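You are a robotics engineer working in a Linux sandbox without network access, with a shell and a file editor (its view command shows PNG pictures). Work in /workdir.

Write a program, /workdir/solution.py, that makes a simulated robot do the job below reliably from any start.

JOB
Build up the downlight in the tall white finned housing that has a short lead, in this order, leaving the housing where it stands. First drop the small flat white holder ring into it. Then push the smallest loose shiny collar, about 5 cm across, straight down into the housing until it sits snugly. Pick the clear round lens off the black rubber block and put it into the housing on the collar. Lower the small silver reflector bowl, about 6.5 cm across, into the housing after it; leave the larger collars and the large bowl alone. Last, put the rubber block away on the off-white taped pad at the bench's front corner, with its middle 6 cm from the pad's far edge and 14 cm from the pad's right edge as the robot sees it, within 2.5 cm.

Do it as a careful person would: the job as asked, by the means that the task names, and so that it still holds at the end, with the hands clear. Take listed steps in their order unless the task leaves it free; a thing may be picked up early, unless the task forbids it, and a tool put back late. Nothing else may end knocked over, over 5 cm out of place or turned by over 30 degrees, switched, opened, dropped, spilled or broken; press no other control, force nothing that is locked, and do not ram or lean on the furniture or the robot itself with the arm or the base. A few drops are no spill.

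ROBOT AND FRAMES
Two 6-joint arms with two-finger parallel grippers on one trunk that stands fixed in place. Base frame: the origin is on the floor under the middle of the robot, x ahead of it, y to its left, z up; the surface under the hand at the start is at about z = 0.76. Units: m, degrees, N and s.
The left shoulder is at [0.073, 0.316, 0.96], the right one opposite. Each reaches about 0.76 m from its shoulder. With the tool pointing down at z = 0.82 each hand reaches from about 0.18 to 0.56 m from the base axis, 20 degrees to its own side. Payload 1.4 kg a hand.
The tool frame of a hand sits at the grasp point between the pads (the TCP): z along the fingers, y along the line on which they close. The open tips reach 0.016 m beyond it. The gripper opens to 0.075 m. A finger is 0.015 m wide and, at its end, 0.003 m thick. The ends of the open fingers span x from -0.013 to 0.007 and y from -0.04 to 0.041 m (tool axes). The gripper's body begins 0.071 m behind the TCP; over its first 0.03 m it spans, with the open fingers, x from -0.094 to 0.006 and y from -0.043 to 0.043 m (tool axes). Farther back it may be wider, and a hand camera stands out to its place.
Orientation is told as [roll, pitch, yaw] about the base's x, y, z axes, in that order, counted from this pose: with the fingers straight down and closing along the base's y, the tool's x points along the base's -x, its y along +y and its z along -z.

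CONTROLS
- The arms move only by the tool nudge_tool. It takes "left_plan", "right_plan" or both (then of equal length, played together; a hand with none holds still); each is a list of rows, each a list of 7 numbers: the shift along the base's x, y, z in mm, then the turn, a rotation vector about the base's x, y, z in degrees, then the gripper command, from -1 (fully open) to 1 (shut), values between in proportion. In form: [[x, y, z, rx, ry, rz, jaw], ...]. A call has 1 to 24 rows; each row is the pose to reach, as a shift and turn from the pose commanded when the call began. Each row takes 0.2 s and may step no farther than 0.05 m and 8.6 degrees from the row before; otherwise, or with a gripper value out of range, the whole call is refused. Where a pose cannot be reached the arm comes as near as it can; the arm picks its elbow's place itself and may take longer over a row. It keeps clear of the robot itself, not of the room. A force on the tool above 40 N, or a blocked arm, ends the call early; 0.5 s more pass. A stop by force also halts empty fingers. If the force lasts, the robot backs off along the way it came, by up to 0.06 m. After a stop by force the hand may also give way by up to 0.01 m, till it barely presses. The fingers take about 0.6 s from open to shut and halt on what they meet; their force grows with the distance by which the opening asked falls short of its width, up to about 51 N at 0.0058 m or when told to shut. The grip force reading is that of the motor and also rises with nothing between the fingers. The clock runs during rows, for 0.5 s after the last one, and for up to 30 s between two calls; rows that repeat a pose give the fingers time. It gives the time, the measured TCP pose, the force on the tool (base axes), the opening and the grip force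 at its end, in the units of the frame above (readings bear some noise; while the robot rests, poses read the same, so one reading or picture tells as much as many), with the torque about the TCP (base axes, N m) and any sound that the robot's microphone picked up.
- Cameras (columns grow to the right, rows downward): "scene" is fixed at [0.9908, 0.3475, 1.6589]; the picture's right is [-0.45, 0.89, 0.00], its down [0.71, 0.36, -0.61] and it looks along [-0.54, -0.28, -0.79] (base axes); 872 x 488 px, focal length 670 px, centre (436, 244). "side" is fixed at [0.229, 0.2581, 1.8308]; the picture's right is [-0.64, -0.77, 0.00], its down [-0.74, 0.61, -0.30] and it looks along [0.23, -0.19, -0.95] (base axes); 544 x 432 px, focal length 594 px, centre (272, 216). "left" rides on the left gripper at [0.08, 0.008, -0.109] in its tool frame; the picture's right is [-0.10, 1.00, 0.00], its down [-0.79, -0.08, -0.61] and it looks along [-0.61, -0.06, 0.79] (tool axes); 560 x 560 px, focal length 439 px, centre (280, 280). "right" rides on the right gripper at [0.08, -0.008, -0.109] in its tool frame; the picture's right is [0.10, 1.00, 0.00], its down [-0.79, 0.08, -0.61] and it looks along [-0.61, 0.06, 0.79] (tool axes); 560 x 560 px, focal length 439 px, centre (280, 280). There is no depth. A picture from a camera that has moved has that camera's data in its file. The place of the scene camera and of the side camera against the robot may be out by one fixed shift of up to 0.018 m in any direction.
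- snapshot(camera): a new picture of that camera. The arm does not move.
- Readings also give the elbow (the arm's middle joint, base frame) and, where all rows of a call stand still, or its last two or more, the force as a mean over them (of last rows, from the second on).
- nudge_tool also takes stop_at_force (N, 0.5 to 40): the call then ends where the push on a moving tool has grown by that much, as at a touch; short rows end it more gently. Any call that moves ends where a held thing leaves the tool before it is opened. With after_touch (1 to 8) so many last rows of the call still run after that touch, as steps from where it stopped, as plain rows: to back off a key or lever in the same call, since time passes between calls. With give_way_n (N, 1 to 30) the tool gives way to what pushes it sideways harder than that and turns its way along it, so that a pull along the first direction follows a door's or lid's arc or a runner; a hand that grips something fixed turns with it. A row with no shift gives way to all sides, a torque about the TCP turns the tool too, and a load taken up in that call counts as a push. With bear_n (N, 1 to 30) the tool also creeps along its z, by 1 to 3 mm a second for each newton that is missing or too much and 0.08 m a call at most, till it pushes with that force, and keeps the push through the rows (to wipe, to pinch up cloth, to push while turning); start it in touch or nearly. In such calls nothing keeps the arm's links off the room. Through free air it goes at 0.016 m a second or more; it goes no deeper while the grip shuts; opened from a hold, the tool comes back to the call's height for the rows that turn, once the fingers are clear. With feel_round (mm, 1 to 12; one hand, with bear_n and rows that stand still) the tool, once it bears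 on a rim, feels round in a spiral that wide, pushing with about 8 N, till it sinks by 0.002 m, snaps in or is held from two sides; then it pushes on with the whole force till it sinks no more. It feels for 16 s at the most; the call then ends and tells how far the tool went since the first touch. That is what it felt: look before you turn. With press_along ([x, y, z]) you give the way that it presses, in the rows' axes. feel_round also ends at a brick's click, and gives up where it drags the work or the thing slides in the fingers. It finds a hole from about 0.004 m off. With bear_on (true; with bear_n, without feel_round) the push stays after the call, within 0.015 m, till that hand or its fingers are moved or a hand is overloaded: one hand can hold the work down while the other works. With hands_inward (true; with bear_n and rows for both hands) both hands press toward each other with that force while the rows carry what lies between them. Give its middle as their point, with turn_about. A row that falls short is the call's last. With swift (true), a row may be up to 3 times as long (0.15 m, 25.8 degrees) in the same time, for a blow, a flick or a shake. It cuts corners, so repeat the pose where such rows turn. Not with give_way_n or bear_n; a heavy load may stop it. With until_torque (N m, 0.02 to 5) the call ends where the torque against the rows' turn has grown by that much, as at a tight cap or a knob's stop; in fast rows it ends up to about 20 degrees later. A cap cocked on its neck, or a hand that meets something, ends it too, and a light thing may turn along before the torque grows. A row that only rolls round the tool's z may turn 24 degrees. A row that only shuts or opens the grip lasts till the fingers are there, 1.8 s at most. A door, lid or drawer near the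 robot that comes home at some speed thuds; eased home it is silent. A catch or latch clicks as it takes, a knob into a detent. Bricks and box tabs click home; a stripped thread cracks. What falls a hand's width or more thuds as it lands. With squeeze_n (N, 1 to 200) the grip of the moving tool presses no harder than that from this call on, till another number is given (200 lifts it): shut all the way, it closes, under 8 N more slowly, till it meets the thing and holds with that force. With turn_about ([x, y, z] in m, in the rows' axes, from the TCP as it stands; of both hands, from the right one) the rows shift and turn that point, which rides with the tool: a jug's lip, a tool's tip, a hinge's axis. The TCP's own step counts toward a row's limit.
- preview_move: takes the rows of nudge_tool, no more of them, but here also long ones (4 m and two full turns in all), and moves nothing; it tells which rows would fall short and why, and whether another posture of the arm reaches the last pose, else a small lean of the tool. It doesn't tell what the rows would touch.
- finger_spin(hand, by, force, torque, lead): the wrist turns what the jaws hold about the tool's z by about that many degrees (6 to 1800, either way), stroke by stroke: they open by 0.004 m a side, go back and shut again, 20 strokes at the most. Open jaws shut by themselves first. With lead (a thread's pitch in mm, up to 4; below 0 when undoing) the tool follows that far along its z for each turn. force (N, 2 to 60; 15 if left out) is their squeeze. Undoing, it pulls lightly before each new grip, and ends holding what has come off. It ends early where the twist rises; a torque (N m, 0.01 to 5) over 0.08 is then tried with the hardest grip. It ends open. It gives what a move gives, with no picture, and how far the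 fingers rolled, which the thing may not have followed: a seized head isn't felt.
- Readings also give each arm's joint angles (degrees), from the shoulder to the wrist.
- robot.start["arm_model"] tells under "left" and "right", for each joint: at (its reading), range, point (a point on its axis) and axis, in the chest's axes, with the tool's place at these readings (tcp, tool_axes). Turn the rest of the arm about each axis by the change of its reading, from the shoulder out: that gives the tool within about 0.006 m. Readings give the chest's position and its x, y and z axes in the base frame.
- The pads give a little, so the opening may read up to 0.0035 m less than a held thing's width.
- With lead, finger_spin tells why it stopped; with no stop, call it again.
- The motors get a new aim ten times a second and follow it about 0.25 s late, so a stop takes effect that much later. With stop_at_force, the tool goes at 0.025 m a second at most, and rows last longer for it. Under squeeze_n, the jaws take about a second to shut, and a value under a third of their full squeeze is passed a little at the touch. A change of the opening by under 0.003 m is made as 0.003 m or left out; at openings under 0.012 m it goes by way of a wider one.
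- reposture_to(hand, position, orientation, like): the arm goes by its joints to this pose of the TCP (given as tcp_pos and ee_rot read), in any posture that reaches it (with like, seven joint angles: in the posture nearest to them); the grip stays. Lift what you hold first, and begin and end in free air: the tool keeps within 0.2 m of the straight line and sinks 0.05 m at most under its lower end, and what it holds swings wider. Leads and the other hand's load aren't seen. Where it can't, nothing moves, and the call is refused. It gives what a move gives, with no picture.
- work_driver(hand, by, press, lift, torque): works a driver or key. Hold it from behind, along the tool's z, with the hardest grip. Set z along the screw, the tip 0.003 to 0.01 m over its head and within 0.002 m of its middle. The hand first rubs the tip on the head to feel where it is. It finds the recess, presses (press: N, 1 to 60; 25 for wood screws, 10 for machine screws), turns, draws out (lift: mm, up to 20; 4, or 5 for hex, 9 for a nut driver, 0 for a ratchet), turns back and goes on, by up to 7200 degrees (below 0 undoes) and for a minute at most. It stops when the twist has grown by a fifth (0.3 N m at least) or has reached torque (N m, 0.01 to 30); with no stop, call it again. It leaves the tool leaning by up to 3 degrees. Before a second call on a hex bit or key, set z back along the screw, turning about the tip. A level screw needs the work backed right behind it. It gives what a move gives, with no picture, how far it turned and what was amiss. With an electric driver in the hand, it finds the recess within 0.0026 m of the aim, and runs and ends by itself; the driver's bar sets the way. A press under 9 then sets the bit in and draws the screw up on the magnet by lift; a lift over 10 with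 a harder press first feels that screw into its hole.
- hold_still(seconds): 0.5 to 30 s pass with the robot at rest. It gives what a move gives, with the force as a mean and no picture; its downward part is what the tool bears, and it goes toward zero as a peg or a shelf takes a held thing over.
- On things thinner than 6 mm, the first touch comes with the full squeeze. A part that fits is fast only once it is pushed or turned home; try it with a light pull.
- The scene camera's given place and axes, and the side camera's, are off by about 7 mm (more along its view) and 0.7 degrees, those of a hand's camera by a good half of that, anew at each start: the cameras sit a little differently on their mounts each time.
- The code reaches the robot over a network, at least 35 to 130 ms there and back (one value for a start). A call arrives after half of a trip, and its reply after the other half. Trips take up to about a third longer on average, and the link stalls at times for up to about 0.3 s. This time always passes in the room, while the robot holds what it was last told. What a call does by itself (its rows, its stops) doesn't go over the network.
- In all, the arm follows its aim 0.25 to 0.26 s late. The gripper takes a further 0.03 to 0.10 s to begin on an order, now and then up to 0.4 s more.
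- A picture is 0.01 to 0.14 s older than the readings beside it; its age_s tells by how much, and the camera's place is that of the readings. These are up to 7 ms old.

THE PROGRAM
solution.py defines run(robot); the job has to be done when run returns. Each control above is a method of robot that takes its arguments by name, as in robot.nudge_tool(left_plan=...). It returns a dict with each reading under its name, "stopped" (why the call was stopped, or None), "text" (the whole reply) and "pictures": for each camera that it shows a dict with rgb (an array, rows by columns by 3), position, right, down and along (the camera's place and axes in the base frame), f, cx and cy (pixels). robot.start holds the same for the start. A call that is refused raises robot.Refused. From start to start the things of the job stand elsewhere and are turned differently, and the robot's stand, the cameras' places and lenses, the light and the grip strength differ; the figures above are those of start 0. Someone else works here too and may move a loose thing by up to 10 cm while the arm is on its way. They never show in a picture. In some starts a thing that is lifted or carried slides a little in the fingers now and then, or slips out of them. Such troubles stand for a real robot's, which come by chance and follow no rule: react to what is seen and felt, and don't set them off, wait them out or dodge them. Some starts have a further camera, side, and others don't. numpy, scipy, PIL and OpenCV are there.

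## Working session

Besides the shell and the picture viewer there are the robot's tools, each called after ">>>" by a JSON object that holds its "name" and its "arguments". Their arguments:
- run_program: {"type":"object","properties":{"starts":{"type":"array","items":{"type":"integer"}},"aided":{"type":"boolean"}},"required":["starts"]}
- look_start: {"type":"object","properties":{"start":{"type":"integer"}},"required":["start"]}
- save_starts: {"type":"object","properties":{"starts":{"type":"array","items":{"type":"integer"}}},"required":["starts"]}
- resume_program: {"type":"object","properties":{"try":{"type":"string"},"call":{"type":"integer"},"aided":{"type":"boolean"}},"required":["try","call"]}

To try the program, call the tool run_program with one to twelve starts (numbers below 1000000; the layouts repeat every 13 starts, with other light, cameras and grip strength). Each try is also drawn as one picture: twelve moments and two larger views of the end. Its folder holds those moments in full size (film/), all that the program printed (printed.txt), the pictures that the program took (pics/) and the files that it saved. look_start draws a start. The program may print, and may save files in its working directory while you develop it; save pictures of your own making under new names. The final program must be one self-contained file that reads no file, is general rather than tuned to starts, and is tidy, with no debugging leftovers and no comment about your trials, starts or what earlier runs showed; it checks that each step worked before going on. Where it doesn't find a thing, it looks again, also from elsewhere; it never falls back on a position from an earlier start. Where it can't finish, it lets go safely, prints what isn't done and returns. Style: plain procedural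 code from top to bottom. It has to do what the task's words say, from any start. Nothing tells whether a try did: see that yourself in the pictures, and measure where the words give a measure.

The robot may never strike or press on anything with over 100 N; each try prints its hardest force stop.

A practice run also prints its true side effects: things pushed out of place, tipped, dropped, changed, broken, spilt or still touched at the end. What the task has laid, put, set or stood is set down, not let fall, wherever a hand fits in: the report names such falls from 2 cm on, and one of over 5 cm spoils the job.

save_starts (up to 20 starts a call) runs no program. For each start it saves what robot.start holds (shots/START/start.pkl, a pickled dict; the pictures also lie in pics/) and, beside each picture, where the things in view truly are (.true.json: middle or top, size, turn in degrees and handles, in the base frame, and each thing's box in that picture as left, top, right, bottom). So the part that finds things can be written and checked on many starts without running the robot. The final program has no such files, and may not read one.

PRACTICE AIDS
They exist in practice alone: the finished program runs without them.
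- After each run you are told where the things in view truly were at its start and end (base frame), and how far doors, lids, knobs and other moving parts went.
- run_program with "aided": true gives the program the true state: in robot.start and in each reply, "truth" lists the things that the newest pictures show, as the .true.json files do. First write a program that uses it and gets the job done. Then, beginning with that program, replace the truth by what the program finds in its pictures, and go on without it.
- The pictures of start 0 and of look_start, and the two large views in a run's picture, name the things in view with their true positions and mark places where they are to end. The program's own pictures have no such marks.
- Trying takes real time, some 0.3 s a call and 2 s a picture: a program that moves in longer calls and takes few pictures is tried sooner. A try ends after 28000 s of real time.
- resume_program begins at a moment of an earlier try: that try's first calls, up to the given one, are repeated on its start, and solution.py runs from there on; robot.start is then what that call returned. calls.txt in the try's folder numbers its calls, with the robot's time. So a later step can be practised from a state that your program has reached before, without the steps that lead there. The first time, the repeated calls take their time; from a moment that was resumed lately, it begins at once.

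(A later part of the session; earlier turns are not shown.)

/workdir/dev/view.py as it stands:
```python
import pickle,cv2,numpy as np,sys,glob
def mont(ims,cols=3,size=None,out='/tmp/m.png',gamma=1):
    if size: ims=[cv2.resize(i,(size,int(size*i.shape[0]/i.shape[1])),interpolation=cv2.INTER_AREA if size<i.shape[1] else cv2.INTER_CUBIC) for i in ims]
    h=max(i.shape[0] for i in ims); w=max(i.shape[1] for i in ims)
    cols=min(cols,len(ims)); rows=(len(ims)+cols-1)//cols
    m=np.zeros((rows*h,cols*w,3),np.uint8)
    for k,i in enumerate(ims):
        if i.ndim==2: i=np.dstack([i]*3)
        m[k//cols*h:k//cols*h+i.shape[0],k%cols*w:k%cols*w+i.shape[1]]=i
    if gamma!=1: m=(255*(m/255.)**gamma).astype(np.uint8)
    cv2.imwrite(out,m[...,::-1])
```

```bash
cd /workdir; cat dev/p4.py; cat dev/mk.sh dev/hooks.py dev/pairs.py dev/tr.sh dev/ed.py
```

```text
# ---------------------------------------------------------------- finding things

def fixed_views(site):
    """New pictures from the fixed cameras, shifted to agree with what the hand has measured."""
    views = {}
    for camera, shift in site["shifts"].items():
        views[camera] = as_view(site["robot"].snapshot(camera=camera)["pictures"][camera])
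        views[camera]["position"] += shift
    return views


def levels(name):
    """The heights at which the top of a loose thing can be."""
    top = BENCH + THINGS[name]["height"]
    return [top + BLOCK[2], top] if name == "lens" else [top]


def survey(site, views):
    """Lists where each thing still on the bench may be, the likeliest place first, and notes the clear cases."""
    places, taken = {}, []
    for name in site["loose"]:
        hits = [hit for view in views for top in levels(name) for hit in search(view, name, top, *WORK_AREA)]
        places[name] = []
        for score, place in sorted(hits, key=lambda hit: -hit[0]):
            near = min(level_distance(place, site[side]["shoulder"]) for side in site["hands"][name]) < REACH
            if near and all(level_distance(place, other) > 0.035 for other in places[name] + taken):
                if score > 0.8 and not places[name]:
                    site["places"][name] = place
                    taken.append(place)
                places[name].append(place)
    return places


def confirm(arm, view, name, guess, span, level=True, enough=0.62):
    """Measures a standing thing from the hand. As it stands level, its seeming tilt tells how the hand leans."""
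    found = measure_standing(view, name, guess, span, tilt=4.0 if level else 1.5)
    correction = turn(-found["tilt"])
    found["top"] = view["tcp"] + correction @ (found["top"] - view["tcp"])
    if found["quality"] < enough or min(abs(found["top"][2] - top) for top in levels(name)) > 0.028:
        return None
    if level:
        arm["lean"] = correction @ arm["lean"]
    return found


def bench_view(arm):
    """The hand's picture without what it holds."""
    view = hand_view(arm)
    if not arm["calibrated"] and view["gap"] > 0.05 and not arm["load"]:
        arm["calibrated"] = calibrate_mount(arm, view)
        view = hand_view(arm) if arm["calibrated"] else view
    return hide(view, arm["load"]["name"], load_top(arm)) if arm["load"] else view


def locate(arm, site, name):
    """Finds a thing on the bench, moving the hand to one outlook after another till it shows. None if it doesn't."""
    for outlook in OUTLOOKS:
        if outlook:
            look_at(arm, arm["shoulder"] * FLAT + turn([0, 0, outlook[0] * arm["inward"]]) @ [outlook[1], 0, BENCH + 0.1])
        views = list(fixed_views(site).values()) + ([bench_view(arm)] if outlook else [])
        for place in survey(site, views)[name][:2]:
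            if level_distance(place, arm["shoulder"]) > REACH:
                continue
            look_at(arm, place)
            view = bench_view(arm)
            hits = sorted((hit for top in levels(name) for hit in search(view, name, top, place[:2] - 0.17, place[:2] + 0.17)),
                          key=lambda hit: -hit[0])
            for guess, span in [(near, 0.006) for _, near in hits[:2]] + [(place, 0.035)]:
                found = confirm(arm, view, name, guess, span, level=name == "housing")
                if found:
                    site["places"][name] = found["top"]
                    return found
    return None


def register(site, housing):
    """Shifts the fixed cameras so that they see the housing where the hand has measured it."""
    for camera, view in fixed_views(site).items():
        hits = search(view, "housing", levels("housing")[0], housing[:2] - 0.11, housing[:2] + 0.11)
        if hits and level_distance(hits[0][1], housing) < 0.05:
            site["shifts"][camera] = site["shifts"][camera] + (housing - hits[0][1]) * FLAT


# ---------------------------------------------------------------- picking up and setting down

def grip_attitude(arm, site, name, top, yaw, tilt, swings):
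    """The attitude nearest to the wished one that the arm reaches and that keeps the hand off the other things."""
    depth, gap = THINGS[name]["grip"][:2]
    others = [(site["places"][other], THINGS[other]["radius"]) for other in site["loose"]
              if other != name and other in site["places"]]
    options = []
    for swing in swings:
        for change in (0, -6, 6, -12, 12, 18):
            rotation = attitude(yaw + swing, tilt + change)
            points = top - depth * UP + hand_points(gap, rotation)
            room = min([np.maximum(np.hypot(*(points - place).T[:2]) - radius, points[:, 2] - place[2] - 0.008).min()
                        for place, radius in others] + [1.0])
            options.append((abs(swing) / 30 + abs(change) / 4 + max(0, 0.012 - room) * 800, rotation))
    for _, rotation in sorted(options, key=lambda option: option[0]):
        if inverse(arm, top + 0.036 * UP, rotation)[1] and inverse(arm, top - depth * UP, rotation)[1]:
            return rotation
    raise RuntimeError(f"the {name} is out of reach")


def holds(arm, name):
    return abs(reading(arm, "finger_gap") - THINGS[name]["grip"][3]) < 0.0033


def load_top(arm):
    tip, rotation = tip_pose(arm)
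    return tip + rotation @ arm["load"]["offset"]


def see_load(arm, view, enough=0.5):
    """Measures how the held thing sits in the fingers: its top and its axis, both in the hand's frame."""
    load, (tip, rotation) = arm["load"], tip_pose(arm)
    if not holds(arm, load["name"]):
        raise RuntimeError(f"the {load['name']} is no longer in the fingers")
    found = measure_held(view, load["name"], load_top(arm), rotation @ load["axis"], enough)
    if found["quality"] < 0.45:
        raise RuntimeError(f"the {load['name']} sits badly in the fingers")
    load.update(offset=rotation.T @ (found["top"] - tip), axis=rotation.T @ turn(found["tilt"]) @ UP)


def take(arm, site, name, found, tilt):
    """Picks a thing up, looking at it anew at each stage of the way down, and checks that it came along."""
    depth, entry, squeeze, _ = THINGS[name]["grip"]
    top, yaw, swings = found["top"], bearing(arm, found["top"]), (0, 20, -20, 40, -40, 65, -65, 90, -90)
    tilt = max(tilt, least_tilt(arm, top))
    if name == "block" or name == "lens" and top[2] > BENCH + BLOCK[2] / 2 + 0.003:
        if name == "lens":
            found = measure_standing(hide(bench_view(arm), "lens", top), "block", top - 0.003 * UP, 0.016, 0.004, 1.0)
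        yaw, swings = yaw + (found["yaw"] - yaw + 90) % 180 - 90, (0, 12, -12)
    rotation = grip_attitude(arm, site, name, top, yaw, tilt, swings)
    set_gap(arm, max(entry, 0.052))
    travel(arm, top + 0.036 * UP, rotation)
    for height, span in ((0.011, 0.025), (-depth, 0.008)):
        found = confirm(arm, bench_view(arm), name, top, span)
        if not found or not arm["calibrated"]:
            raise RuntimeError(f"the {name} is not to be seen under the hand")
        top = found["top"]
        if entry < 0.052 and height > 0:
            set_gap(arm, entry)
        move(arm, top + height * UP, rotation)
        settle(arm, top + height * UP, 0.002, tries=3)
    set_gap(arm, squeeze, squeeze_n=15)
    if not holds(arm, name):
        set_gap(arm, entry)
        raise RuntimeError(f"the fingers missed the {name}")
    tip, facing = tip_pose(arm)
    arm["load"] = dict(name=name, offset=facing.T @ (top - tip), axis=facing.T @ UP, origin=top, rotation=facing, tilt=tilt)
    move(arm, tip + 0.02 * UP, rotation)
    see_load(arm, hand_view(arm), enough=1.0)


def lower_till_borne(arm, tip, rotation):
    """Goes down to where the load should touch and on in small steps till it does, then takes the push off."""
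    move(arm, tip + 0.005 * UP, rotation)
    settle(arm, tip + 0.005 * UP, 0.002, tries=2)
    for beyond in np.arange(0.006, 0.03, 0.005):
        trim(arm, tip - beyond * UP - tip_pose(arm)[0])
        if tip_pose(arm)[0][2] - tip[2] + beyond > 0.006:
            break
    relax(arm)


def release(arm, gap):
    set_gap(arm, gap)
    arm["load"] = None


def set_down(arm, top, rotation):
    load = arm["load"]
    travel(arm, top + 0.03 * UP - rotation @ load["offset"], rotation)
    see_load(arm, hand_view(arm))
    lower_till_borne(arm, top - rotation @ load["offset"], rotation)
    release(arm, THINGS[load["name"]]["grip"][1])
    rise(arm)


def let_go(arm):
    """Frees the hand after a mishap: what it still holds goes back to where it was taken from.

    Returns where the hand was if its load had slipped out, else None.
    """
    load, lost_at = arm["load"], None
    arm["reply"] = arm["robot"].hold_still(seconds=1.5)
    try:
        if load and abs(reading(arm, "finger_gap") - THINGS[load["name"]]["grip"][2]) < 0.003:
            lost_at = tip_pose(arm)[0]
        elif load:
            tip = load["origin"] - load["rotation"] @ load["offset"]
            if level_distance(tip, tip_pose(arm)[0]) > 0.012:
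                travel(arm, tip + 0.02 * UP, load["rotation"])
            lower_till_borne(arm, tip, load["rotation"])
            release(arm, THINGS[load["name"]]["grip"][1])
    except (RuntimeError, arm["robot"].Refused) as trouble:
        print("while setting it back:", trouble)
    arm["load"] = None
    rise(arm)
    set_gap(arm, FULL_GAP)
    return lost_at


# ---------------------------------------------------------------- the housing

def depth_that_fits(gap, rotation):
    """How far under the rim the fingertips can go before the widening fingers touch the mouth."""
    points = hand_points(gap, rotation)
    radii = np.hypot(*points.T[:2])
    return points[(radii > MOUTH - 0.0025) & (radii < THINGS["housing"]["radius"] + 0.008), 2].min()


def waist(arm):
    """Where the held part is widest: the middle of its lowest circle."""
    load = arm["load"]
    return load_top(arm) + min(height for _, height, _ in THINGS[load["name"]]["circles"]) * tip_pose(arm)[1] @ load["axis"]


def see_rim(arm, site, view, span):
    """Measures the housing's rim anew. Returns whether it showed."""
    found = confirm(arm, view, "housing", site["places"]["housing"], span, enough=0.5)
    if found:
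        site["places"]["housing"] = found["top"]
    return bool(found)


def line_up(arm, site, within):
    """Brings the held part level and centred just over the housing's mouth."""
    load, rotation = arm["load"], None
    height = THINGS[load["name"]]["height"]
    for _ in range(12):
        if rotation is None:
            rim = site["places"]["housing"]
            rotation = usual = attitude(bearing(arm, rim), least_tilt(arm, rim, load["tilt"]))
            travel(arm, rim + (height + 0.016) * UP - rotation @ load["offset"], rotation)
        view = hand_view(arm)
        see_load(arm, view)
        if not see_rim(arm, site, hide(view, load["name"], load_top(arm)), 0.02):
            if not locate(arm, site, "housing"):
                raise RuntimeError("the housing is not to be seen")
            rotation = None
            continue
        tip, facing = tip_pose(arm)
        rim, righting = site["places"]["housing"], turn_onto(facing @ load["axis"], UP)
        miss = (rim - waist(arm)) * FLAT + (rim[2] + height + 0.005 - load_top(arm)[2]) * UP
        righted, askew = turn(righting) @ facing, np.linalg.norm(righting) / (2 if height < 0.01 else 1)
        if askew > 4 and np.linalg.norm(turn_between(usual, righted)) < 25 and inverse(arm, tip + 0.01 * UP, righted)[1]:
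            rotation = righted
            move(arm, rim + (height + 0.01) * UP - rotation @ load["offset"], rotation)
        elif askew > 8:
            raise RuntimeError(f"the {load['name']} hangs askew")
        elif np.linalg.norm(miss) > 0.009:
            move(arm, tip + miss, rotation)
        elif abs(miss[2]) > 0.004:
            trim(arm, miss)
        elif np.hypot(*miss[:2]) > within:
            trim(arm, miss * FLAT)
        else:
            return
    raise RuntimeError(f"the {load['name']} would not line up with the housing")


def sink_loose(arm, site, aside):
    """Takes a part with play down to its seat, or as far as the fingers fit, and centres it there by the camera."""
    load, (tip, rotation) = arm["load"], tip_pose(arm)
    thing = THINGS[load["name"]]
    depth = min(thing["seat"] + (rotation @ load["offset"])[2], depth_that_fits(thing["loosen"], rotation))
    move(arm, tip * FLAT + (site["places"]["housing"][2] - depth + 0.003) * UP, rotation)
    for attempt in range(9):
        if not see_rim(arm, site, hand_view(arm), 0.008):
            return False
        rim = site["places"]["housing"]
        miss, above = (rim + aside - waist(arm)) * FLAT, tip_pose(arm)[0][2] - rim[2] + depth
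        if not -0.002 < above < 0.004 + 0.0005 * attempt:
            trim(arm, miss - above * UP)
        elif np.linalg.norm(miss) > 0.001 + 0.0002 * attempt:
            trim(arm, miss)
        else:
            return True
    return False


def sink_close(arm, site):
    """Takes a part that barely fits through the mouth and down till it is borne. Returns whether that is at its seat."""
    load, (tip, rotation) = arm["load"], tip_pose(arm)
    thing, over_rim = THINGS[load["name"]], load_top(arm)[2] - site["places"]["housing"][2]
    inside, seat = tip - (over_rim - thing["height"] + 0.009) * UP, tip - (over_rim + thing["seat"]) * UP
    trim(arm, inside - tip)
    if settle(arm, inside, 0.003, tries=2) > 0.005:
        return False
    lower_till_borne(arm, seat, tip_pose(arm)[1])
    return tip_pose(arm)[0][2] - seat[2] < 0.008


def put_in(arm, site, name):
    """Takes the held part down into the housing, lets it go there and draws the fingers out."""
    for _ in range(5):
        line_up(arm, site, 0.001 if name == "reflector" else 0.0025)
        if sink_close(arm, site) if name == "reflector" else sink_loose(arm, site, site["aside"] * (name == "collar")):
            if not holds(arm, name):
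                raise RuntimeError(f"the {name} is no longer in the fingers")
            release(arm, THINGS[name]["loosen"])
            if name in ("ring", "collar"):
                set_gap(arm, 0.0)
            rise(arm, site["places"]["housing"][2] + 0.015)
            return
    raise RuntimeError(f"the {name} would not go into the housing")


def press_collar(arm, site, aside):
    """Pushes the collar straight down with the shut fingertips, as long as they stay on its top."""
    rim = site["places"]["housing"]
    rotation = attitude(bearing(arm, rim), least_tilt(arm, rim))
    travel(arm, rim + 0.012 * UP, rotation)
    for height, span in ((0.008, 0.02), (0.003, 0.008)):
        if not see_rim(arm, site, hand_view(arm), span):
            raise RuntimeError("the housing is not to be seen")
        top = site["places"]["housing"] + aside - THINGS["collar"]["seat"] * UP
        if height > 0.005:
            move(arm, top + height * UP, rotation)
        settle(arm, top + height * UP, 0.0015, tries=3)
    for force in PUSHES:
        push_down(arm, force)
        if level_distance(tip_pose(arm)[0], top) > 0.009:
            break
    relax(arm)
    rise(arm, rim[2] + 0.015)


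def look_inside(arm, site, name):
    """Looks down into the housing. Returns how far off the middle the part lies on its seat; None if it doesn't lie there."""
    for _ in range(2):
        look_at(arm, site["places"]["housing"], into=True)
        view = hand_view(arm)
        housing = measure_standing(view, "housing", site["places"]["housing"], 0.035)
        if housing["quality"] > 0.5:
            break
        if not locate(arm, site, "housing"):
            raise RuntimeError("the housing is not to be seen")
    axis = turn(housing["tilt"]) @ UP
    mouth = np.zeros_like(view["free"])
    cv2.fillConvexPoly(mouth, project(view, housing["top"] + MOUTH * ring_of(36)).astype(np.int32), 1)
    view["free"] &= mouth
    seat = housing["top"] - THINGS[name]["seat"] * axis
    part = measure_standing(view, name, seat, 0.009, depth=0.004)
    aside = turn(-housing["tilt"]) @ (part["top"] - seat)
    return aside * FLAT if part["quality"] > 0.45 and abs(aside[2]) < 0.007 else None


def build_in(arm, site, name):
    """Gets one part into the housing, starting over after a miss or a slip. Returns whether it lies there."""
    for _ in range(TRIES):
        try:
            found = locate(arm, site, name)
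            if not found:
                return False
            tilt = max(least_tilt(arm, site["places"]["housing"]), least_tilt(arm, found["top"]))
            take(arm, site, name, found, tilt)
            site["places"].pop(name)
            put_in(arm, site, name)
        except (RuntimeError, arm["robot"].Refused) as trouble:
            print(f"{name}: {trouble}")
            lost_at = let_go(arm)
            if lost_at is None or level_distance(lost_at, site["places"]["housing"]) > 0.06:
                continue
        aside = look_inside(arm, site, name)
        if aside is not None and name == "collar":
            set_gap(arm, 0.0)
            press_collar(arm, site, aside)
            aside = look_inside(arm, site, name)
        if aside is not None:
            site["aside"] = aside * min(1.0, 0.002 / (np.linalg.norm(aside) + 1e-9))
            site["loose"].remove(name)
            return True
    return False


# ---------------------------------------------------------------- the block

def block_and_goal(site, views):
    """The block's place and its goal on the pad, as the mean over the pictures that show both."""
    pairs = []
    for view in views:
        goal = pad_goal(view)
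        hits = [measure_standing(view, "block", place, 0.008, depth=0.0, tilt=0.01)
                for _, place in search(view, "block", levels("block")[0], *WORK_AREA)[:4]]
        best = max(hits, key=lambda hit: hit["quality"], default=dict(quality=0))
        if best["quality"] > 0.65 and goal is not None:
            pairs.append((best["top"], goal))
    return np.mean(pairs, 0) if pairs else None


def put_block_away(site):
    """Carries the block to the pad, measures where it has come to lie and moves it again till that is right."""
    left, right = site["left"], site["right"]
    site["loose"].append("block")
    rest(left, -30)
    for _ in range(TRIES):
        pair = block_and_goal(site, fixed_views(site).values())
        if pair is None:
            return False
        block, goal = pair
        if level_distance(block, goal) < 0.011:
            return True
        arm = left if least_tilt(left, goal) < 42 else right
        shoulder = -30 if arm is left else 40
        try:
            if arm is right and joint_angles(arm)[0] < 20:
                rest(arm, joint_angles(arm)[0])
                rest(arm, shoulder)
            found = locate(arm, site, "block")
            if not found:
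                return False
            tilt = max(least_tilt(arm, goal), least_tilt(arm, found["top"]))
            take(arm, site, "block", found, tilt)
            origin = arm["load"]["origin"]
            shift = origin - block if level_distance(origin, block) < 0.03 else (origin - block) * UP
            set_down(arm, goal + shift + BLOCK[2] * UP, attitude(bearing(arm, goal), tilt))
        except (RuntimeError, arm["robot"].Refused) as trouble:
            print(f"block: {trouble}")
            let_go(arm)
        rest(arm, shoulder)
    return False


# ---------------------------------------------------------------- the job

def run(robot):
    left, right = new_arm(robot, "left"), new_arm(robot, "right")
    left["inward"], right["inward"] = -1, 1
    site = dict(robot=robot, left=left, right=right, places={}, aside=np.zeros(3), loose=["housing", "ring", "reflector", "lens", "collar"],
                hands={name: ["left", "right"] if name == "block" else ["left"] for name in THINGS},
                shifts={camera: np.zeros(3) for camera in ("scene", "side") if camera in robot.start["pictures"]})
    to_do = PARTS + ["block"]
    try:
        if tip_pose(right)[0][1] > -0.25:
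            rest(right, joint_angles(right)[0])
        housing = locate(left, site, "housing")
        if housing:
            register(site, housing["top"])
            while to_do and (put_block_away(site) if to_do[0] == "block" else build_in(left, site, to_do[0])):
                to_do.pop(0)
    except (RuntimeError, robot.Refused) as trouble:
        print("stopped:", trouble)
    if to_do:
        for arm in (left, right):
            if arm["load"] or arm is left:
                let_go(arm)
        print("not done:", ", ".join(to_do))
    else:
        print("done")
cd /workdir; cat dev/p1.py dev/p2.py dev/p3.py dev/p4.py > dev/full.py; cat dev/full.py dev/hooks.py "$@" > solution.py; python3 -m py_compile solution.py


# ======== development hooks
import pickle, time as _time, traceback
np.set_printoptions(precision=1,suppress=True,linewidth=200)
LOG=[]; _R={}
import builtins
_DBG=open('dbg.txt','w')
def print(*a):
    builtins.print(*a,file=_DBG,flush=True)
    if not str(a[0]).startswith((' ','>','<')): builtins.print(*[str(x)[:90] for x in a])
NM=dict(housing='downlight housing',ring='holder ring',collar='reflector collar',lens='lens',reflector='reflector',block='rubber block')
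_as_view=as_view
def as_view(picture):
    v=_as_view(picture); v['jpg']=cv2.imencode('.png',np.asarray(picture['rgb'],'u1'))[1]; v['id']=_R['n']=_R.get('n',0)+1; return v
def _logged(fn):
    f0=globals()[fn]
    def g(view,name,guess,*a,**k):
        f=f0(view,name,guess,*a,**k)
        import sys; who=sys._getframe(1).f_code.co_name
        t=_R.get('T',{}).get(NM[name]); e=''
        if t and t.get('foot_top_z'): e=(f['top']-np.r_[t['centre'][:2],t['foot_top_z'][0]+THINGS[name]['height']])*1e3
        print(f'   [{len(LOG)}] {who} {name}',f['top']*1e3,'d',(f['top']-guess)*1e3,'tilt',f['tilt'][:2],'yaw %.0f'%f['yaw'] if name=='block' else '','q %.2f'%f['quality'],'err',e)
        LOG.append(dict(tag=who+' '+name,name=name,fn=fn,found=dict(f),args=(guess,*a),kw=k,truth=_R.get('T'),call=_R['calls'],view={k:(np.packbits(v) if k=='free' else v) for k,v in view.items() if k not in('grey','slopes')}))
        return f
    globals()[fn]=g
_logged('measure_standing'); _logged('measure_held')
_drive=drive
def _state(arm,tag):
    T=_R.get('T',{}); h=T.get(NM['housing']); n=_R.get('part'); t=T.get(NM.get(n)); s=''
    if h: s+=' H %s t%s'%(np.array(h['centre'])*1e3,h.get('tilt'))
    if h and t: s+=' %s-H %s bot %.0f t%s'%(n[:3],(np.array(t['centre'])-h['centre'])[:2]*1e3,t['foot_top_z'][0]*1e3,t.get('tilt'))
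    print('      .',_R['calls'],tag,'tip',tip_pose(arm)[0]*1e3,'F',reading(arm,'wrist_force'),'gap %.1f/%.0f'%(reading(arm,'finger_gap')*1e3,reading(arm,'gripper_force')),s.replace('. ',' ').replace('.]',']'))
def drive(arm,aim):
    import sys; who=sys._getframe(2).f_code.co_name+'<'+sys._getframe(3).f_code.co_name
    if arm['load']: _R['part']=arm['load']['name']
    try: _drive(arm,aim)
    finally: _state(arm,who)
_set_gap=set_gap
def set_gap(arm,gap,**k):
    _set_gap(arm,gap,**k); _state(arm,'gap>%.1f'%(gap*1e3))
def _wrap(fn,after=None):
    f=globals()[fn]
    def g(*a,**k):
        arm=a[0] if 'side' in a[0] else a[0]['left']
        print(f"> {fn} {[x for x in a[1:] if isinstance(x,(str,int,float))]} t={arm['reply']['time']} call={_R['calls']}")
        try: r=f(*a,**k)
        except Exception as e:
            print('< raised',fn,repr(e)); raise
        if after: after(arm,a,r)
        return r
    globals()[fn]=g
def _tip(arm,a,r): print('<  tip',tip_pose(arm)[0]*1e3,'gap',reading(arm,'finger_gap')*1e3,'F',reading(arm,'wrist_force'),r if r is None or isinstance(r,(bool,np.bool_)) else r*1e3)
for _f in ('locate','take','put_in','let_go','set_down','build_in','put_block_away','line_up','sink_loose','sink_close'): _wrap(_f)
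for _f in ('press_collar','look_inside','lower_till_borne','calibrate_mount'): _wrap(_f,_tip)
_release=release
def release(arm,gap):
    load=arm['load']; print('  release',load['name'],'top',load_top(arm)*1e3,'off',tip_pose(arm)[1]@load['offset']*1e3); _truth(arm,load['name']); _release(arm,gap); _truth(arm,load['name'])
def _truth(arm,n):
    if 'truth' in arm['reply']:
        T={x['name']:x for x in arm['reply']['truth']}
        print('  TRUE',[(k,t['centre'],t.get('tilt'),t.get('foot_top_z')) for k in (n,'housing') for t in [T.get(NM[k])] if t])
_bg=block_and_goal
def block_and_goal(site,views):
    r=_bg(site,views); print('  block/goal',None if r is None else (r*1e3).ravel()); return r
class _Count:
    def __init__(s,r): s.r=r
    def __getattr__(s,k):
        a=getattr(s.r,k)
        if k in ('start','Refused'): return a
        def g(**kw):
            _R['calls']+=1; _R['pics']+=k=='snapshot'; o=a(**kw)
            if 'truth' in o: _R['T']={x['name']:x for x in o['truth']}
            if o['stopped']: print('  STOPPED',k,o['stopped'],o['text'][-200:].replace('\n',' | ') if 0 else '')
            for l in o['text'].split('\n'):
                if 'sound' in l.lower() or 'click' in l or 'thud' in l: print('  SOUND',l[:150])
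            if kw.get('bear_n'): print('  bear',o['left_tcp_pos'],o['left_wrist_force'],o['stopped'],[l for l in o['text'].split('\n') if not l.startswith(('left','right','chest','time','truth'))])
            return o
        return g
_run=run
def run(robot):
    _R.update(calls=0,pics=0); t=_time.time()
    try: _run(_Count(robot))
    finally:
        pickle.dump(LOG,open('log.pkl','wb'))
        print('calls',_R['calls'],'pics',_R['pics'],'real %.0f s'%(_time.time()-t),'cpu %.0f'%_time.process_time())
import sys; sys.path.insert(0,'/workdir/dev')
from lg import *
NM=dict(housing='downlight housing',ring='holder ring',collar='reflector collar',lens='lens',reflector='reflector',block='rubber block')
HALF=dict(ring=.0016,collar=.014,lens=.0015,reflector=.0088)
def runs():
    return [f.split('/')[-2].replace('_start','.').lstrip('0') for f in sorted(glob.glob('/workdir/runs/*/log.pkl')) if int(f.split('/')[-2][:3])>=20]
def true_top(l,name):
    t=l['truth'].get(NM[name]); 
    return None if not t else np.array(t['centre'])+(HALF.get(name,.033))*UP
def pairs(name,who='see_load'):
    """(label, part log, housing log, true top of the part in the view's frame, true tilt, rotation of up)"""
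    out=[]
    for r in runs():
        L=logs(r)
        for i,l in enumerate(L):
            if l['name']!=name or not l['tag'].startswith(who) or not l['truth']: continue
            hs=[h for h in L[max(i-1,0):i+2] if h['name']=='housing' and h['view']['id']==l['view']['id'] and h['found']['quality']>.65]
            if not hs or true_top(l,name) is None or true_top(l,'housing') is None: continue
            h=hs[0]; R=turn(h['found']['tilt'])
            if np.linalg.norm(h['found']['tilt'])>3.5: continue
            out.append((f'{r}:{i}',l,h,h['found']['top']+R@(true_top(l,name)-true_top(l,'housing')),l['truth'][NM[name]]['tilt'],h['found']['tilt']))
    return out
if __name__=='__main__':
    for n in ('ring','collar','lens','reflector'):
        for who in ('see_load','look_inside','lies_in'):
            P=pairs(n,who); print(n,who,len(P),[p[0] for p in P][:60])
# usage: tr.sh run start from-pattern lines [nth]
awk -v p="$3" -v n="${5:-1}" 'index($0,p){c++} c>=n{print}' /workdir/runs/$(printf %03d $1)_start$2/dbg.txt | head -$4 | sed 's/^ *//; s/  */ /g; s/\[ /[/g' | cut -c1-${W:-190}
class Ed:
    def __init__(s,f): s.f='/workdir/dev/'+f; s.s=open(s.f).read()
    def rep(s,a,b):
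        assert s.s.count(a)>=1,a
        s.s=s.s.replace(a,b); return s
    def sub(s,a,b,new):
        i=s.s.index(a); j=s.s.index(b,i+1) if b else len(s.s); s.s=s.s[:i]+new+s.s[j:]; return s
    def save(s): open(s.f,'w').write(s.s)
```

```bash
cd /workdir; cat dev/lg.py; cat dev/x3.py; cat dev/x4.py; python3 dev/pairs.py; ls runs; cat runs/027_start3/dbg.txt | sed 's/^ *//; s/  */ /g; s/\[ /[/g' | cut -c1-190 | tail -60
```

```text
import sys; sys.path.insert(0,'/workdir/dev')
from view import *
import full
from full import *
np.set_printoptions(precision=2,suppress=True,linewidth=200)
_C={}
def logs(run):
    if run not in _C: _C[run]=pickle.load(open(glob.glob('/workdir/runs/%03d_start%s'%(int(str(run).split('.')[0]),(str(run)+'.*').split('.')[1]))[0]+'/log.pkl','rb'))
    return _C[run]
def unpack(l):
    v=dict(l['view']); rgb=cv2.imdecode(v['jpg'],1); v['rgb']=rgb
    v['grey']=cv2.GaussianBlur(rgb.astype('f4').mean(2),(0,0),.8)
    v['slopes']=np.gradient(v['grey'])[::-1]
    v['free']=np.unpackbits(v['free'])[:rgb.shape[0]*rgb.shape[1]].reshape(rgb.shape[:2])
    return v
def draw(l,half=110,K=1.8,found=None,dots=True,gamma=.8,mask=False,v=None):
    v=v or unpack(l); f=found or l['found']; name=l['name']
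    im=(255*(v['rgb']/255.)**gamma).astype('u1')
    if mask: im[v['free']==0,2]=160
    c=project(v,f['top']); 
    if half is None: c=np.array(im.shape[1::-1])/2; half=max(im.shape)/2
    M=np.array([[K,0,K*(half-c[0])],[0,K,K*(half-c[1])]]); n=int(2*half*K)
    im=cv2.warpAffine(im,M,(n,n),flags=cv2.INTER_CUBIC)
    if dots:
        o=(block_outline(v) if name=='block' else round_outline(v,name))(np.r_[f['top'],f['tilt'][:2],f['yaw']])
        for u in project(v,o[0][o[4]][::2])@M[:,:2].T+M[:,2]: cv2.circle(im,(int(round(u[0])),int(round(u[1]))),1,(255,0,0),-1)
    cv2.putText(im,'%s q%.2f'%(l.get('lab',l['tag']),f['quality']),(4,14),0,.45,(255,255,0),1)
    return im
if __name__=='__main__':
    kw=eval(sys.argv[2]) if len(sys.argv)>2 else {}
    cols=kw.pop('cols',3); ims=[]
    for part in sys.argv[1].split():
        r,idx=part.split(':'); L=logs(r)
        for i in eval('['+idx+']'):
            L[i]['lab']=f"{r}:{i} "+L[i]['tag'][-22:]; ims.append(draw(L[i],**kw))
    mont(ims,cols=cols)

_see_rim=see_rim; _see_load=see_load
HALF=dict(ring=.0016,collar=.014,lens=.0015,reflector=.0088)
def see_rim(arm,site,view,span):
    ok=_see_rim(arm,site,view,span); load=arm['load']; T=_R.get('T',{})
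    if ok and load and NM[load['name']] in T and NM['housing'] in T:
        top=site['places']['housing']+np.array(T[NM[load['name']]]['centre'])+HALF[load['name']]*UP-np.array(T[NM['housing']]['centre'])-.033*UP
        tip,R=tip_pose(arm); new=R.T@(top-tip); load['n']=load.get('n',0)+1
        load['offset']+=(new-load['offset'])/min(load['n'],2)
    return ok
def see_load(arm,view,enough=.5):
    _see_load(arm,view,enough if enough==1 else .25)

def _run(robot):
    left,right=new_arm(robot,'left'),new_arm(robot,'right'); left['inward']=-1
    site = dict(robot=robot, left=left, right=right, places={}, loose=["housing", "ring", "reflector", "lens", "collar"],
                hands={name: ["left"] for name in THINGS}, shifts={c: np.zeros(3) for c in ("scene", "side")})
    if tip_pose(right)[0][1] > -0.25: rest(right, joint_angles(right)[0])
    arm=left; locate(left,site,'housing')
    global set_gap
    sg=set_gap; cfg={}
    def set_gap(arm,gap,**k):
        if 'squeeze_n' in k: k['squeeze_n']=cfg['n']
        sg(arm,gap,**k)
    def st():
        t=_R['T'].get('reflector',{}); return '%.1f/t%s/z%.0f'%(reading(arm,'finger_gap')*1e3,t.get('tilt'),(t['centre'][2]+.009-tip_pose(arm)[0][2])*1e3)
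    for n,depth,out in ((15,.0075,0),(4,.0075,0),(200,.0075,0),(4,.011,0),(15,.011,0),(10,.006,1),(10,.011,1)):
        cfg['n']=n
        THINGS['reflector']['grip']=(depth,.07,0.,.054) if out else (depth,.02,.04,.0325)
        s=f'n{n} d{depth*1e3} out{out}: '
        try:
            f=locate(arm,site,'reflector')
            if not f: break
            _h=globals()['holds']; globals()['holds']=lambda a,n: True
            globals()['see_load']=lambda *a,**k: None
            take(arm,site,'reflector',f,23); s+=st()
            arm['reply']=robot.hold_still(seconds=15); hand_view(arm); s+=' wait '+st()
            rot=tip_pose(arm)[1]; top=arm['load']['origin']; off=arm['load']['offset']; b=turn([0,0,bearing(arm,top)])
            for name,tv in (('roll',[10,0,0]),('p+',[0,10,0]),('p-',[0,-10,0])):
                r=turn(b@tv)@rot
                move(arm,top+.014*UP-r@off,r); trim(arm,top-.004*UP-r@off-tip_pose(arm)[0]); s+=f' |{name} '+st()
                move(arm,top+.014*UP-r@off,r); hand_view(arm); s+=' '+st()
                move(arm,top+.014*UP-rot@off,rot)
                if abs(reading(arm,'finger_gap')-THINGS['reflector']['grip'][2])<.0015: break
                lower_till_borne(arm,top-rot@off,rot); move(arm,top+.014*UP-rot@off,rot)
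            move(arm,top+.003*UP-rot@off,rot)
        except (RuntimeError,robot.Refused) as e: s+=' X '+str(e)[:40]
        builtins.print(s); release(arm,THINGS['reflector']['grip'][1]); rise(arm)
ring see_load 32 ['20.0:5', '20.1:9', '20.1:11', '20.6:5', '20.6:7', '20.6:9', '21.0:8', '21.0:10', '21.0:12', '21.0:14', '21.6:5', '21.6:7', '21.6:9', '21.6:11', '25.0:5', '25.0:7', '25.6:5', '25.6:7', '25.6:9', '25.6:11', '26.2:10', '26.2:12', '26.3:5', '26.3:7', '26.4:5', '26.4:7', '26.5:5', '26.5:7', '26.5:9', '26.5:11', '26.7:5', '26.7:7']
ring look_inside 6 ['25.0:15', '26.2:18', '26.3:12', '26.4:15', '26.5:18', '26.7:16']
ring lies_in 5 ['20.0:8', '20.1:14', '20.6:12', '21.0:17', '21.6:14']
collar see_load 46 ['20.0:13', '20.0:15', '20.0:17', '20.0:19', '20.0:21', '20.1:19', '20.1:21', '20.6:17', '20.6:19', '20.6:21', '21.0:22', '21.0:24', '21.0:26', '21.0:28', '21.0:30', '21.0:32', '21.0:34', '21.6:19', '21.6:21', '21.6:23', '25.0:20', '25.0:22', '25.6:20', '25.6:22', '25.6:26', '25.6:28', '25.6:30', '25.6:34', '25.6:36', '25.6:40', '25.6:42', '25.6:47', '25.6:49', '26.2:33', '26.2:35', '26.3:17', '26.3:19', '26.4:20', '26.4:22', '26.4:24', '26.5:23', '26.5:25', '26.5:37', '26.5:39', '26.7:21', '26.7:23']
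collar look_inside 13 ['25.0:27', '25.6:55', '25.6:59', '26.2:40', '26.2:44', '26.3:23', '26.3:27', '26.4:31', '26.4:35', '26.5:45', '26.5:49', '26.7:28', '26.7:32']
collar lies_in 3 ['20.6:25', '21.0:37', '21.6:26']
lens see_load 49 ['20.6:31', '20.6:33', '20.6:35', '20.6:37', '21.0:43', '21.0:45', '21.0:47', '21.0:49', '21.0:51', '21.0:53', '21.0:55', '21.0:57', '21.0:64', '21.0:66', '21.0:68', '21.0:70', '21.0:72', '21.0:74', '21.0:76', '21.0:78', '21.0:85', '21.0:87', '21.6:32', '21.6:34', '21.6:36', '21.6:38', '25.6:65', '26.2:50', '26.2:58', '26.2:66', '26.2:68', '26.2:70', '26.2:72', '26.3:33', '26.3:35', '26.4:41', '26.4:43', '26.4:57', '26.4:59', '26.4:61', '26.5:61', '26.5:63', '26.5:65', '26.5:67', '26.7:38', '26.7:40', '26.7:48', '26.7:50', '26.7:52']
lens look_inside 6 ['25.6:70', '26.2:76', '26.3:39', '26.4:66', '26.5:72', '26.7:56']
lens lies_in 3 ['20.6:40', '21.0:90', '21.6:41']
reflector see_load 117 ['20.6:45', '20.6:52', '20.6:54', '20.6:56', '20.6:58', '20.6:60', '20.6:62', '20.6:64', '20.6:66', '20.6:87', '20.6:92', '20.6:94', '20.6:96', '20.6:98', '20.6:100', '20.6:102', '20.6:104', '20.6:106', '20.6:108', '20.6:114', '20.6:116', '20.6:118', '20.6:120', '20.6:122', '20.6:124', '20.6:126', '20.6:128', '20.6:132', '20.6:134', '20.6:136', '20.6:142', '20.6:144', '20.6:146', '21.0:95', '21.6:46', '21.6:48', '25.6:75', '25.6:77', '25.6:79', '25.6:83', '25.6:85', '25.6:87', '25.6:89', '25.6:91', '25.6:93', '25.6:95', '25.6:97', '25.6:103', '25.6:105', '25.6:107', '25.6:109', '25.6:111', '25.6:113', '25.6:115', '25.6:120', '25.6:122', '25.6:124', '25.6:132', '25.6:134', '25.6:138']
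reflector look_inside 4 ['26.2:92', '26.3:51', '26.4:103', '26.5:97']
reflector lies_in 3 ['20.6:149', '21.0:98', '21.6:51']
002_start1
003_start1
004_start3
005_start8
006_start11
007_start11
008_start11
009_start11
009_start8
010_start1
011_start1
012_start1
013_start1
014_start1
015_start1
016_start1
018_start1
019_start0
019_start1
019_start6
020_start0
020_start1
020_start6
021_start0
021_start6
022_start6
023_start6
024_start0
025_start0
025_start6
026_start2
026_start3
026_start4
026_start5
026_start7
027_start3
< raised lower_till_borne RuntimeError('stopped (left hand): the force on the tool passed its limit at 334 N (the readings are from after the stop); the commanded pose is now the measured on
release reflector top [430.1 229.2 829.6] off [-2.1 -0.5 11.2]
TRUE [('reflector', [1.484, 0.313, 0.542], 25, [0.506, 0.577]), ('housing', [0.467, 0.103, 0.794], 0, [0.76, 0.828])]
SOUND heard: thud, thud
. 197 gap>20.0 tip [429. 230.9 816.9] F [-1. -0.2 1.2] gap 18.9/0 H [467 103 794] t0 ref-H [1459 172] bot -11 t158
TRUE [('reflector', [1.926, 0.275, 0.016], 158, [-0.011, 0.044]), ('housing', [0.467, 0.103, 0.794], 0, [0.76, 0.828])]
. 198 move<rise tip [431.5 230.3 878. ] F [3.6 -3.2 -1.1] gap 18.9/0 H [467 103 794] t0 ref-H [1459 172] bot -11 t158
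> locate ['reflector'] t=240.1 call=198
. 201 move<travel tip [434.8 116.7 887.1] F [-6.5 3.2 -1.3] gap 18.9/0 H [467 103 794] t0 ref-H [1459 172] bot -11 t158
. 202 move<travel tip [439.7 4.3 897.6] F [-7.9 5.9 -2.1] gap 18.9/0 H [467 103 794] t0 ref-H [1459 172] bot -11 t158
. 203 move<travel tip [446.4 -111.1 911. ] F [-8.4 9.3 -2.7] gap 18.9/0 H [467 103 794] t0 ref-H [1459 172] bot -11 t158
[16] confirm reflector [516.4 -190.2 792.6] d [10.4 -16.2 7.6] tilt [0.4 0. ] q 0.28 err [-1409.6 -465.2 778.6]
. 205 move<travel tip [454.1 11.9 923.2] F [5.3 -1.4 2.6] gap 18.9/0 H [467 103 794] t0 ref-H [1459 172] bot -11 t158
. 206 move<travel tip [461.8 133.6 927.9] F [9.8 -3.3 2.4] gap 18.9/0 H [467 103 794] t0 ref-H [1459 172] bot -11 t158
. 207 move<travel tip [467.6 254.5 934.3] F [-0.5 1.2 -1.2] gap 18.9/0 H [467 103 794] t0 ref-H [1459 172] bot -11 t158
[17] confirm reflector [519.4 216.7 787.6] d [22.4 -30.8 2.6] tilt [-0. -0.1] q 0.10 err [-1406.6 -58.3 773.6]
. 209 move<travel tip [479. 334.8 971.1] F [10. 1.5 3.6] gap 18.9/0 H [467 103 794] t0 ref-H [1459 172] bot -11 t158
. 210 move<travel tip [496.9 418.3 999. ] F [-12. -3.3 -7.8] gap 18.9/0 H [467 103 794] t0 ref-H [1459 172] bot -11 t158
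. 214 move<travel tip [485.5 284.9 982.1] F [5.4 -0.1 2.8] gap 18.9/0 H [467 103 794] t0 ref-H [1459 172] bot -11 t158
. 215 move<travel tip [470.7 150.7 952. ] F [5.9 -3. 2.4] gap 18.9/0 H [467 103 794] t0 ref-H [1459 172] bot -11 t158
. 216 move<travel tip [456.7 18.6 932.4] F [-8. 4.2 -1.5] gap 18.9/0 H [467 103 794] t0 ref-H [1459 172] bot -11 t158
. 217 move<travel tip [446.1 -112.2 911. ] F [4.8 -4.6 1.9] gap 18.9/0 H [467 103 794] t0 ref-H [1459 172] bot -11 t158
[18] confirm reflector [505.1 -209.8 778.3] d [-0.9 -35.8 -6.7] tilt [-0.1 0.5] q 0.30 err [-1420.9 -484.8 764.3]
. 219 move<travel tip [410.9 29.4 919.3] F [6.6 -4.1 2.6] gap 18.9/0 H [467 103 794] t0 ref-H [1459 172] bot -11 t158
. 220 move<travel tip [371. 173.7 919.6] F [5.8 -1.8 1.6] gap 18.9/0 H [467 103 794] t0 ref-H [1459 172] bot -11 t158
. 221 move<travel tip [337. 314. 925.1] F [5.8 1.3 0.7] gap 18.9/0 H [467 103 794] t0 ref-H [1459 172] bot -11 t158
. 222 move<travel tip [298.8 456.2 929.5] F [-3.1 -3.8 -1.8] gap 18.9/0 H [467 103 794] t0 ref-H [1459 172] bot -11 t158
. 223 move<travel tip [263.6 599. 935.5] F [-0.8 -1.9 -0.3] gap 18.9/0 H [467 103 794] t0 ref-H [1459 172] bot -11 t158
[19] confirm reflector [242. 630. 797.8] d [-39. 6. 12.8] tilt [-0. 0.] q 0.09 err [-1684. 355. 783.8]
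. 225 move<travel tip [330.3 493. 951. ] F [5.1 3.9 2.3] gap 18.9/0 H [467 103 794] t0 ref-H [1459 172] bot -11 t158
. 226 move<travel tip [391.9 387.7 963.2] F [2.3 0. -0.6] gap 18.9/0 H [467 103 794] t0 ref-H [1459 172] bot -11 t158
. 227 move<travel tip [454.8 282. 977.8] F [-8.8 -0.5 -4.7] gap 18.9/0 H [467 103 794] t0 ref-H [1459 172] bot -11 t158
. 228 move<travel tip [518.6 177.1 989.3] F [-7. 2.3 -4.7] gap 18.9/0 H [467 103 794] t0 ref-H [1459 172] bot -11 t158
. 232 move<travel tip [480.2 28.7 951.2] F [8.7 -6.3 3.7] gap 18.9/0 H [467 103 794] t0 ref-H [1459 172] bot -11 t158
. 233 move<travel tip [442.8 -113.5 903.7] F [-9.5 10. -3.9] gap 18.9/0 H [467 103 794] t0 ref-H [1459 172] bot -11 t158
[20] confirm reflector [516.5 -213.3 780.4] d [10.5 -39.3 -4.6] tilt [0.6 0.5] q 0.36 err [-1409.5 -488.3 766.4]
. 235 move<travel tip [397.7 18.4 913. ] F [6.6 -5.8 1.2] gap 18.9/0 H [467 103 794] t0 ref-H [1459 172] bot -11 t158
. 236 move<travel tip [353.2 153.8 918.2] F [5.1 -3.2 0.4] gap 18.9/0 H [467 103 794] t0 ref-H [1459 172] bot -11 t158
. 237 move<travel tip [311.8 285.9 926.9] F [6.4 -0.2 1.7] gap 18.9/0 H [467 103 794] t0 ref-H [1459 172] bot -11 t158
. 238 move<travel tip [267.8 418.5 934.3] F [-2.5 -1.7 -1.6] gap 18.9/0 H [467 103 794] t0 ref-H [1459 172] bot -11 t158
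[21] confirm reflector [283.1 400.6 794. ] d [-11.4 -32.9 9. ] tilt [-0.3 -0.3] q 0.11 err [-1642.9 125.6 780. ]
. 240 move<travel tip [329.4 287.8 953.3] F [1.3 2.6 -0.2] gap 18.9/0 H [467 103 794] t0 ref-H [1459 172] bot -11 t158
. 241 move<travel tip [390.1 156.8 973. ] F [-7.3 2.9 -3.9] gap 18.9/0 H [467 103 794] t0 ref-H [1459 172] bot -11 t158
. 242 move<travel tip [449.3 27.4 987.9] F [-3.1 1.6 -2.4] gap 18.9/0 H [467 103 794] t0 ref-H [1459 172] bot -11 t158
. 246 move<travel tip [444.4 -113. 904.2] F [-8.6 10. -2.9] gap 18.9/0 H [467 103 794] t0 ref-H [1459 172] bot -11 t158
[22] confirm reflector [515.9 -209.1 784.5] d [9.9 -35.1 -0.5] tilt [0.2 -0.6] q 0.40 err [-1410.1 -484.1 770.5]
. 248 move<travel tip [516.4 24.4 919.9] F [5.8 -2.5 2.1] gap 18.9/0 H [467 103 794] t0 ref-H [1459 172] bot -11 t158
[23] confirm reflector [497.9 -176.2 773.7] d [1.4 -16.7 -11.3] tilt [-0.1 -0.2] q 0.30 err [-1428.1 -451.2 759.7]
[24] confirm reflector [610.2 -68.1 772.6] d [29.2 -42.6 -12.4] tilt [0.1 0.2] q 0.20 err [-1315.8 -343.1 758.6]
. 250 move<travel tip [434.3 75.2 969.7] F [3.9 -3.5 1.9] gap 18.9/0 H [467 103 794] t0 ref-H [1459 172] bot -11 t158
. 251 move<travel tip [354.3 128.8 1009.7] F [-2.4 0.5 -1.7] gap 18.9/0 H [467 103 794] t0 ref-H [1459 172] bot -11 t158
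. 255 move<travel tip [400.4 10.1 956.6] F [-3.9 2.9 -2.6] gap 18.9/0 H [467 103 794] t0 ref-H [1459 172] bot -11 t158
. 256 move<travel tip [448.7 -113.1 915.3] F [-4.6 6.8 -3.2] gap 18.9/0 H [467 103 794] t0 ref-H [1459 172] bot -11 t158
[25] confirm reflector [523.7 -201.3 773.4] d [17.7 -27.3 -11.6] tilt [0.1 0. ] q 0.25 err [-1402.3 -476.3 759.4]
. 258 move<travel tip [373.5 -11.1 919.5] F [6.2 -7.7 3. ] gap 18.9/0 H [467 103 794] t0 ref-H [1459 172] bot -11 t158
. 259 move<travel tip [298. 92.7 923.2] F [3.8 -5.1 0.8] gap 18.9/0 H [467 103 794] t0 ref-H [1459 172] bot -11 t158
. 260 move<travel tip [225.4 195.1 929.9] F [2.8 -3.8 2.1] gap 18.9/0 H [467 103 794] t0 ref-H [1459 172] bot -11 t158
. 261 move<travel tip [225.4 195.1 929.9] F [2.8 -3.8 2.1] gap 18.9/0 H [467 103 794] t0 ref-H [1459 172] bot -11 t158
< raised locate Refused('it found no way there; nothing moved')
calls 261 pics 68 real 271 s cpu 25
```

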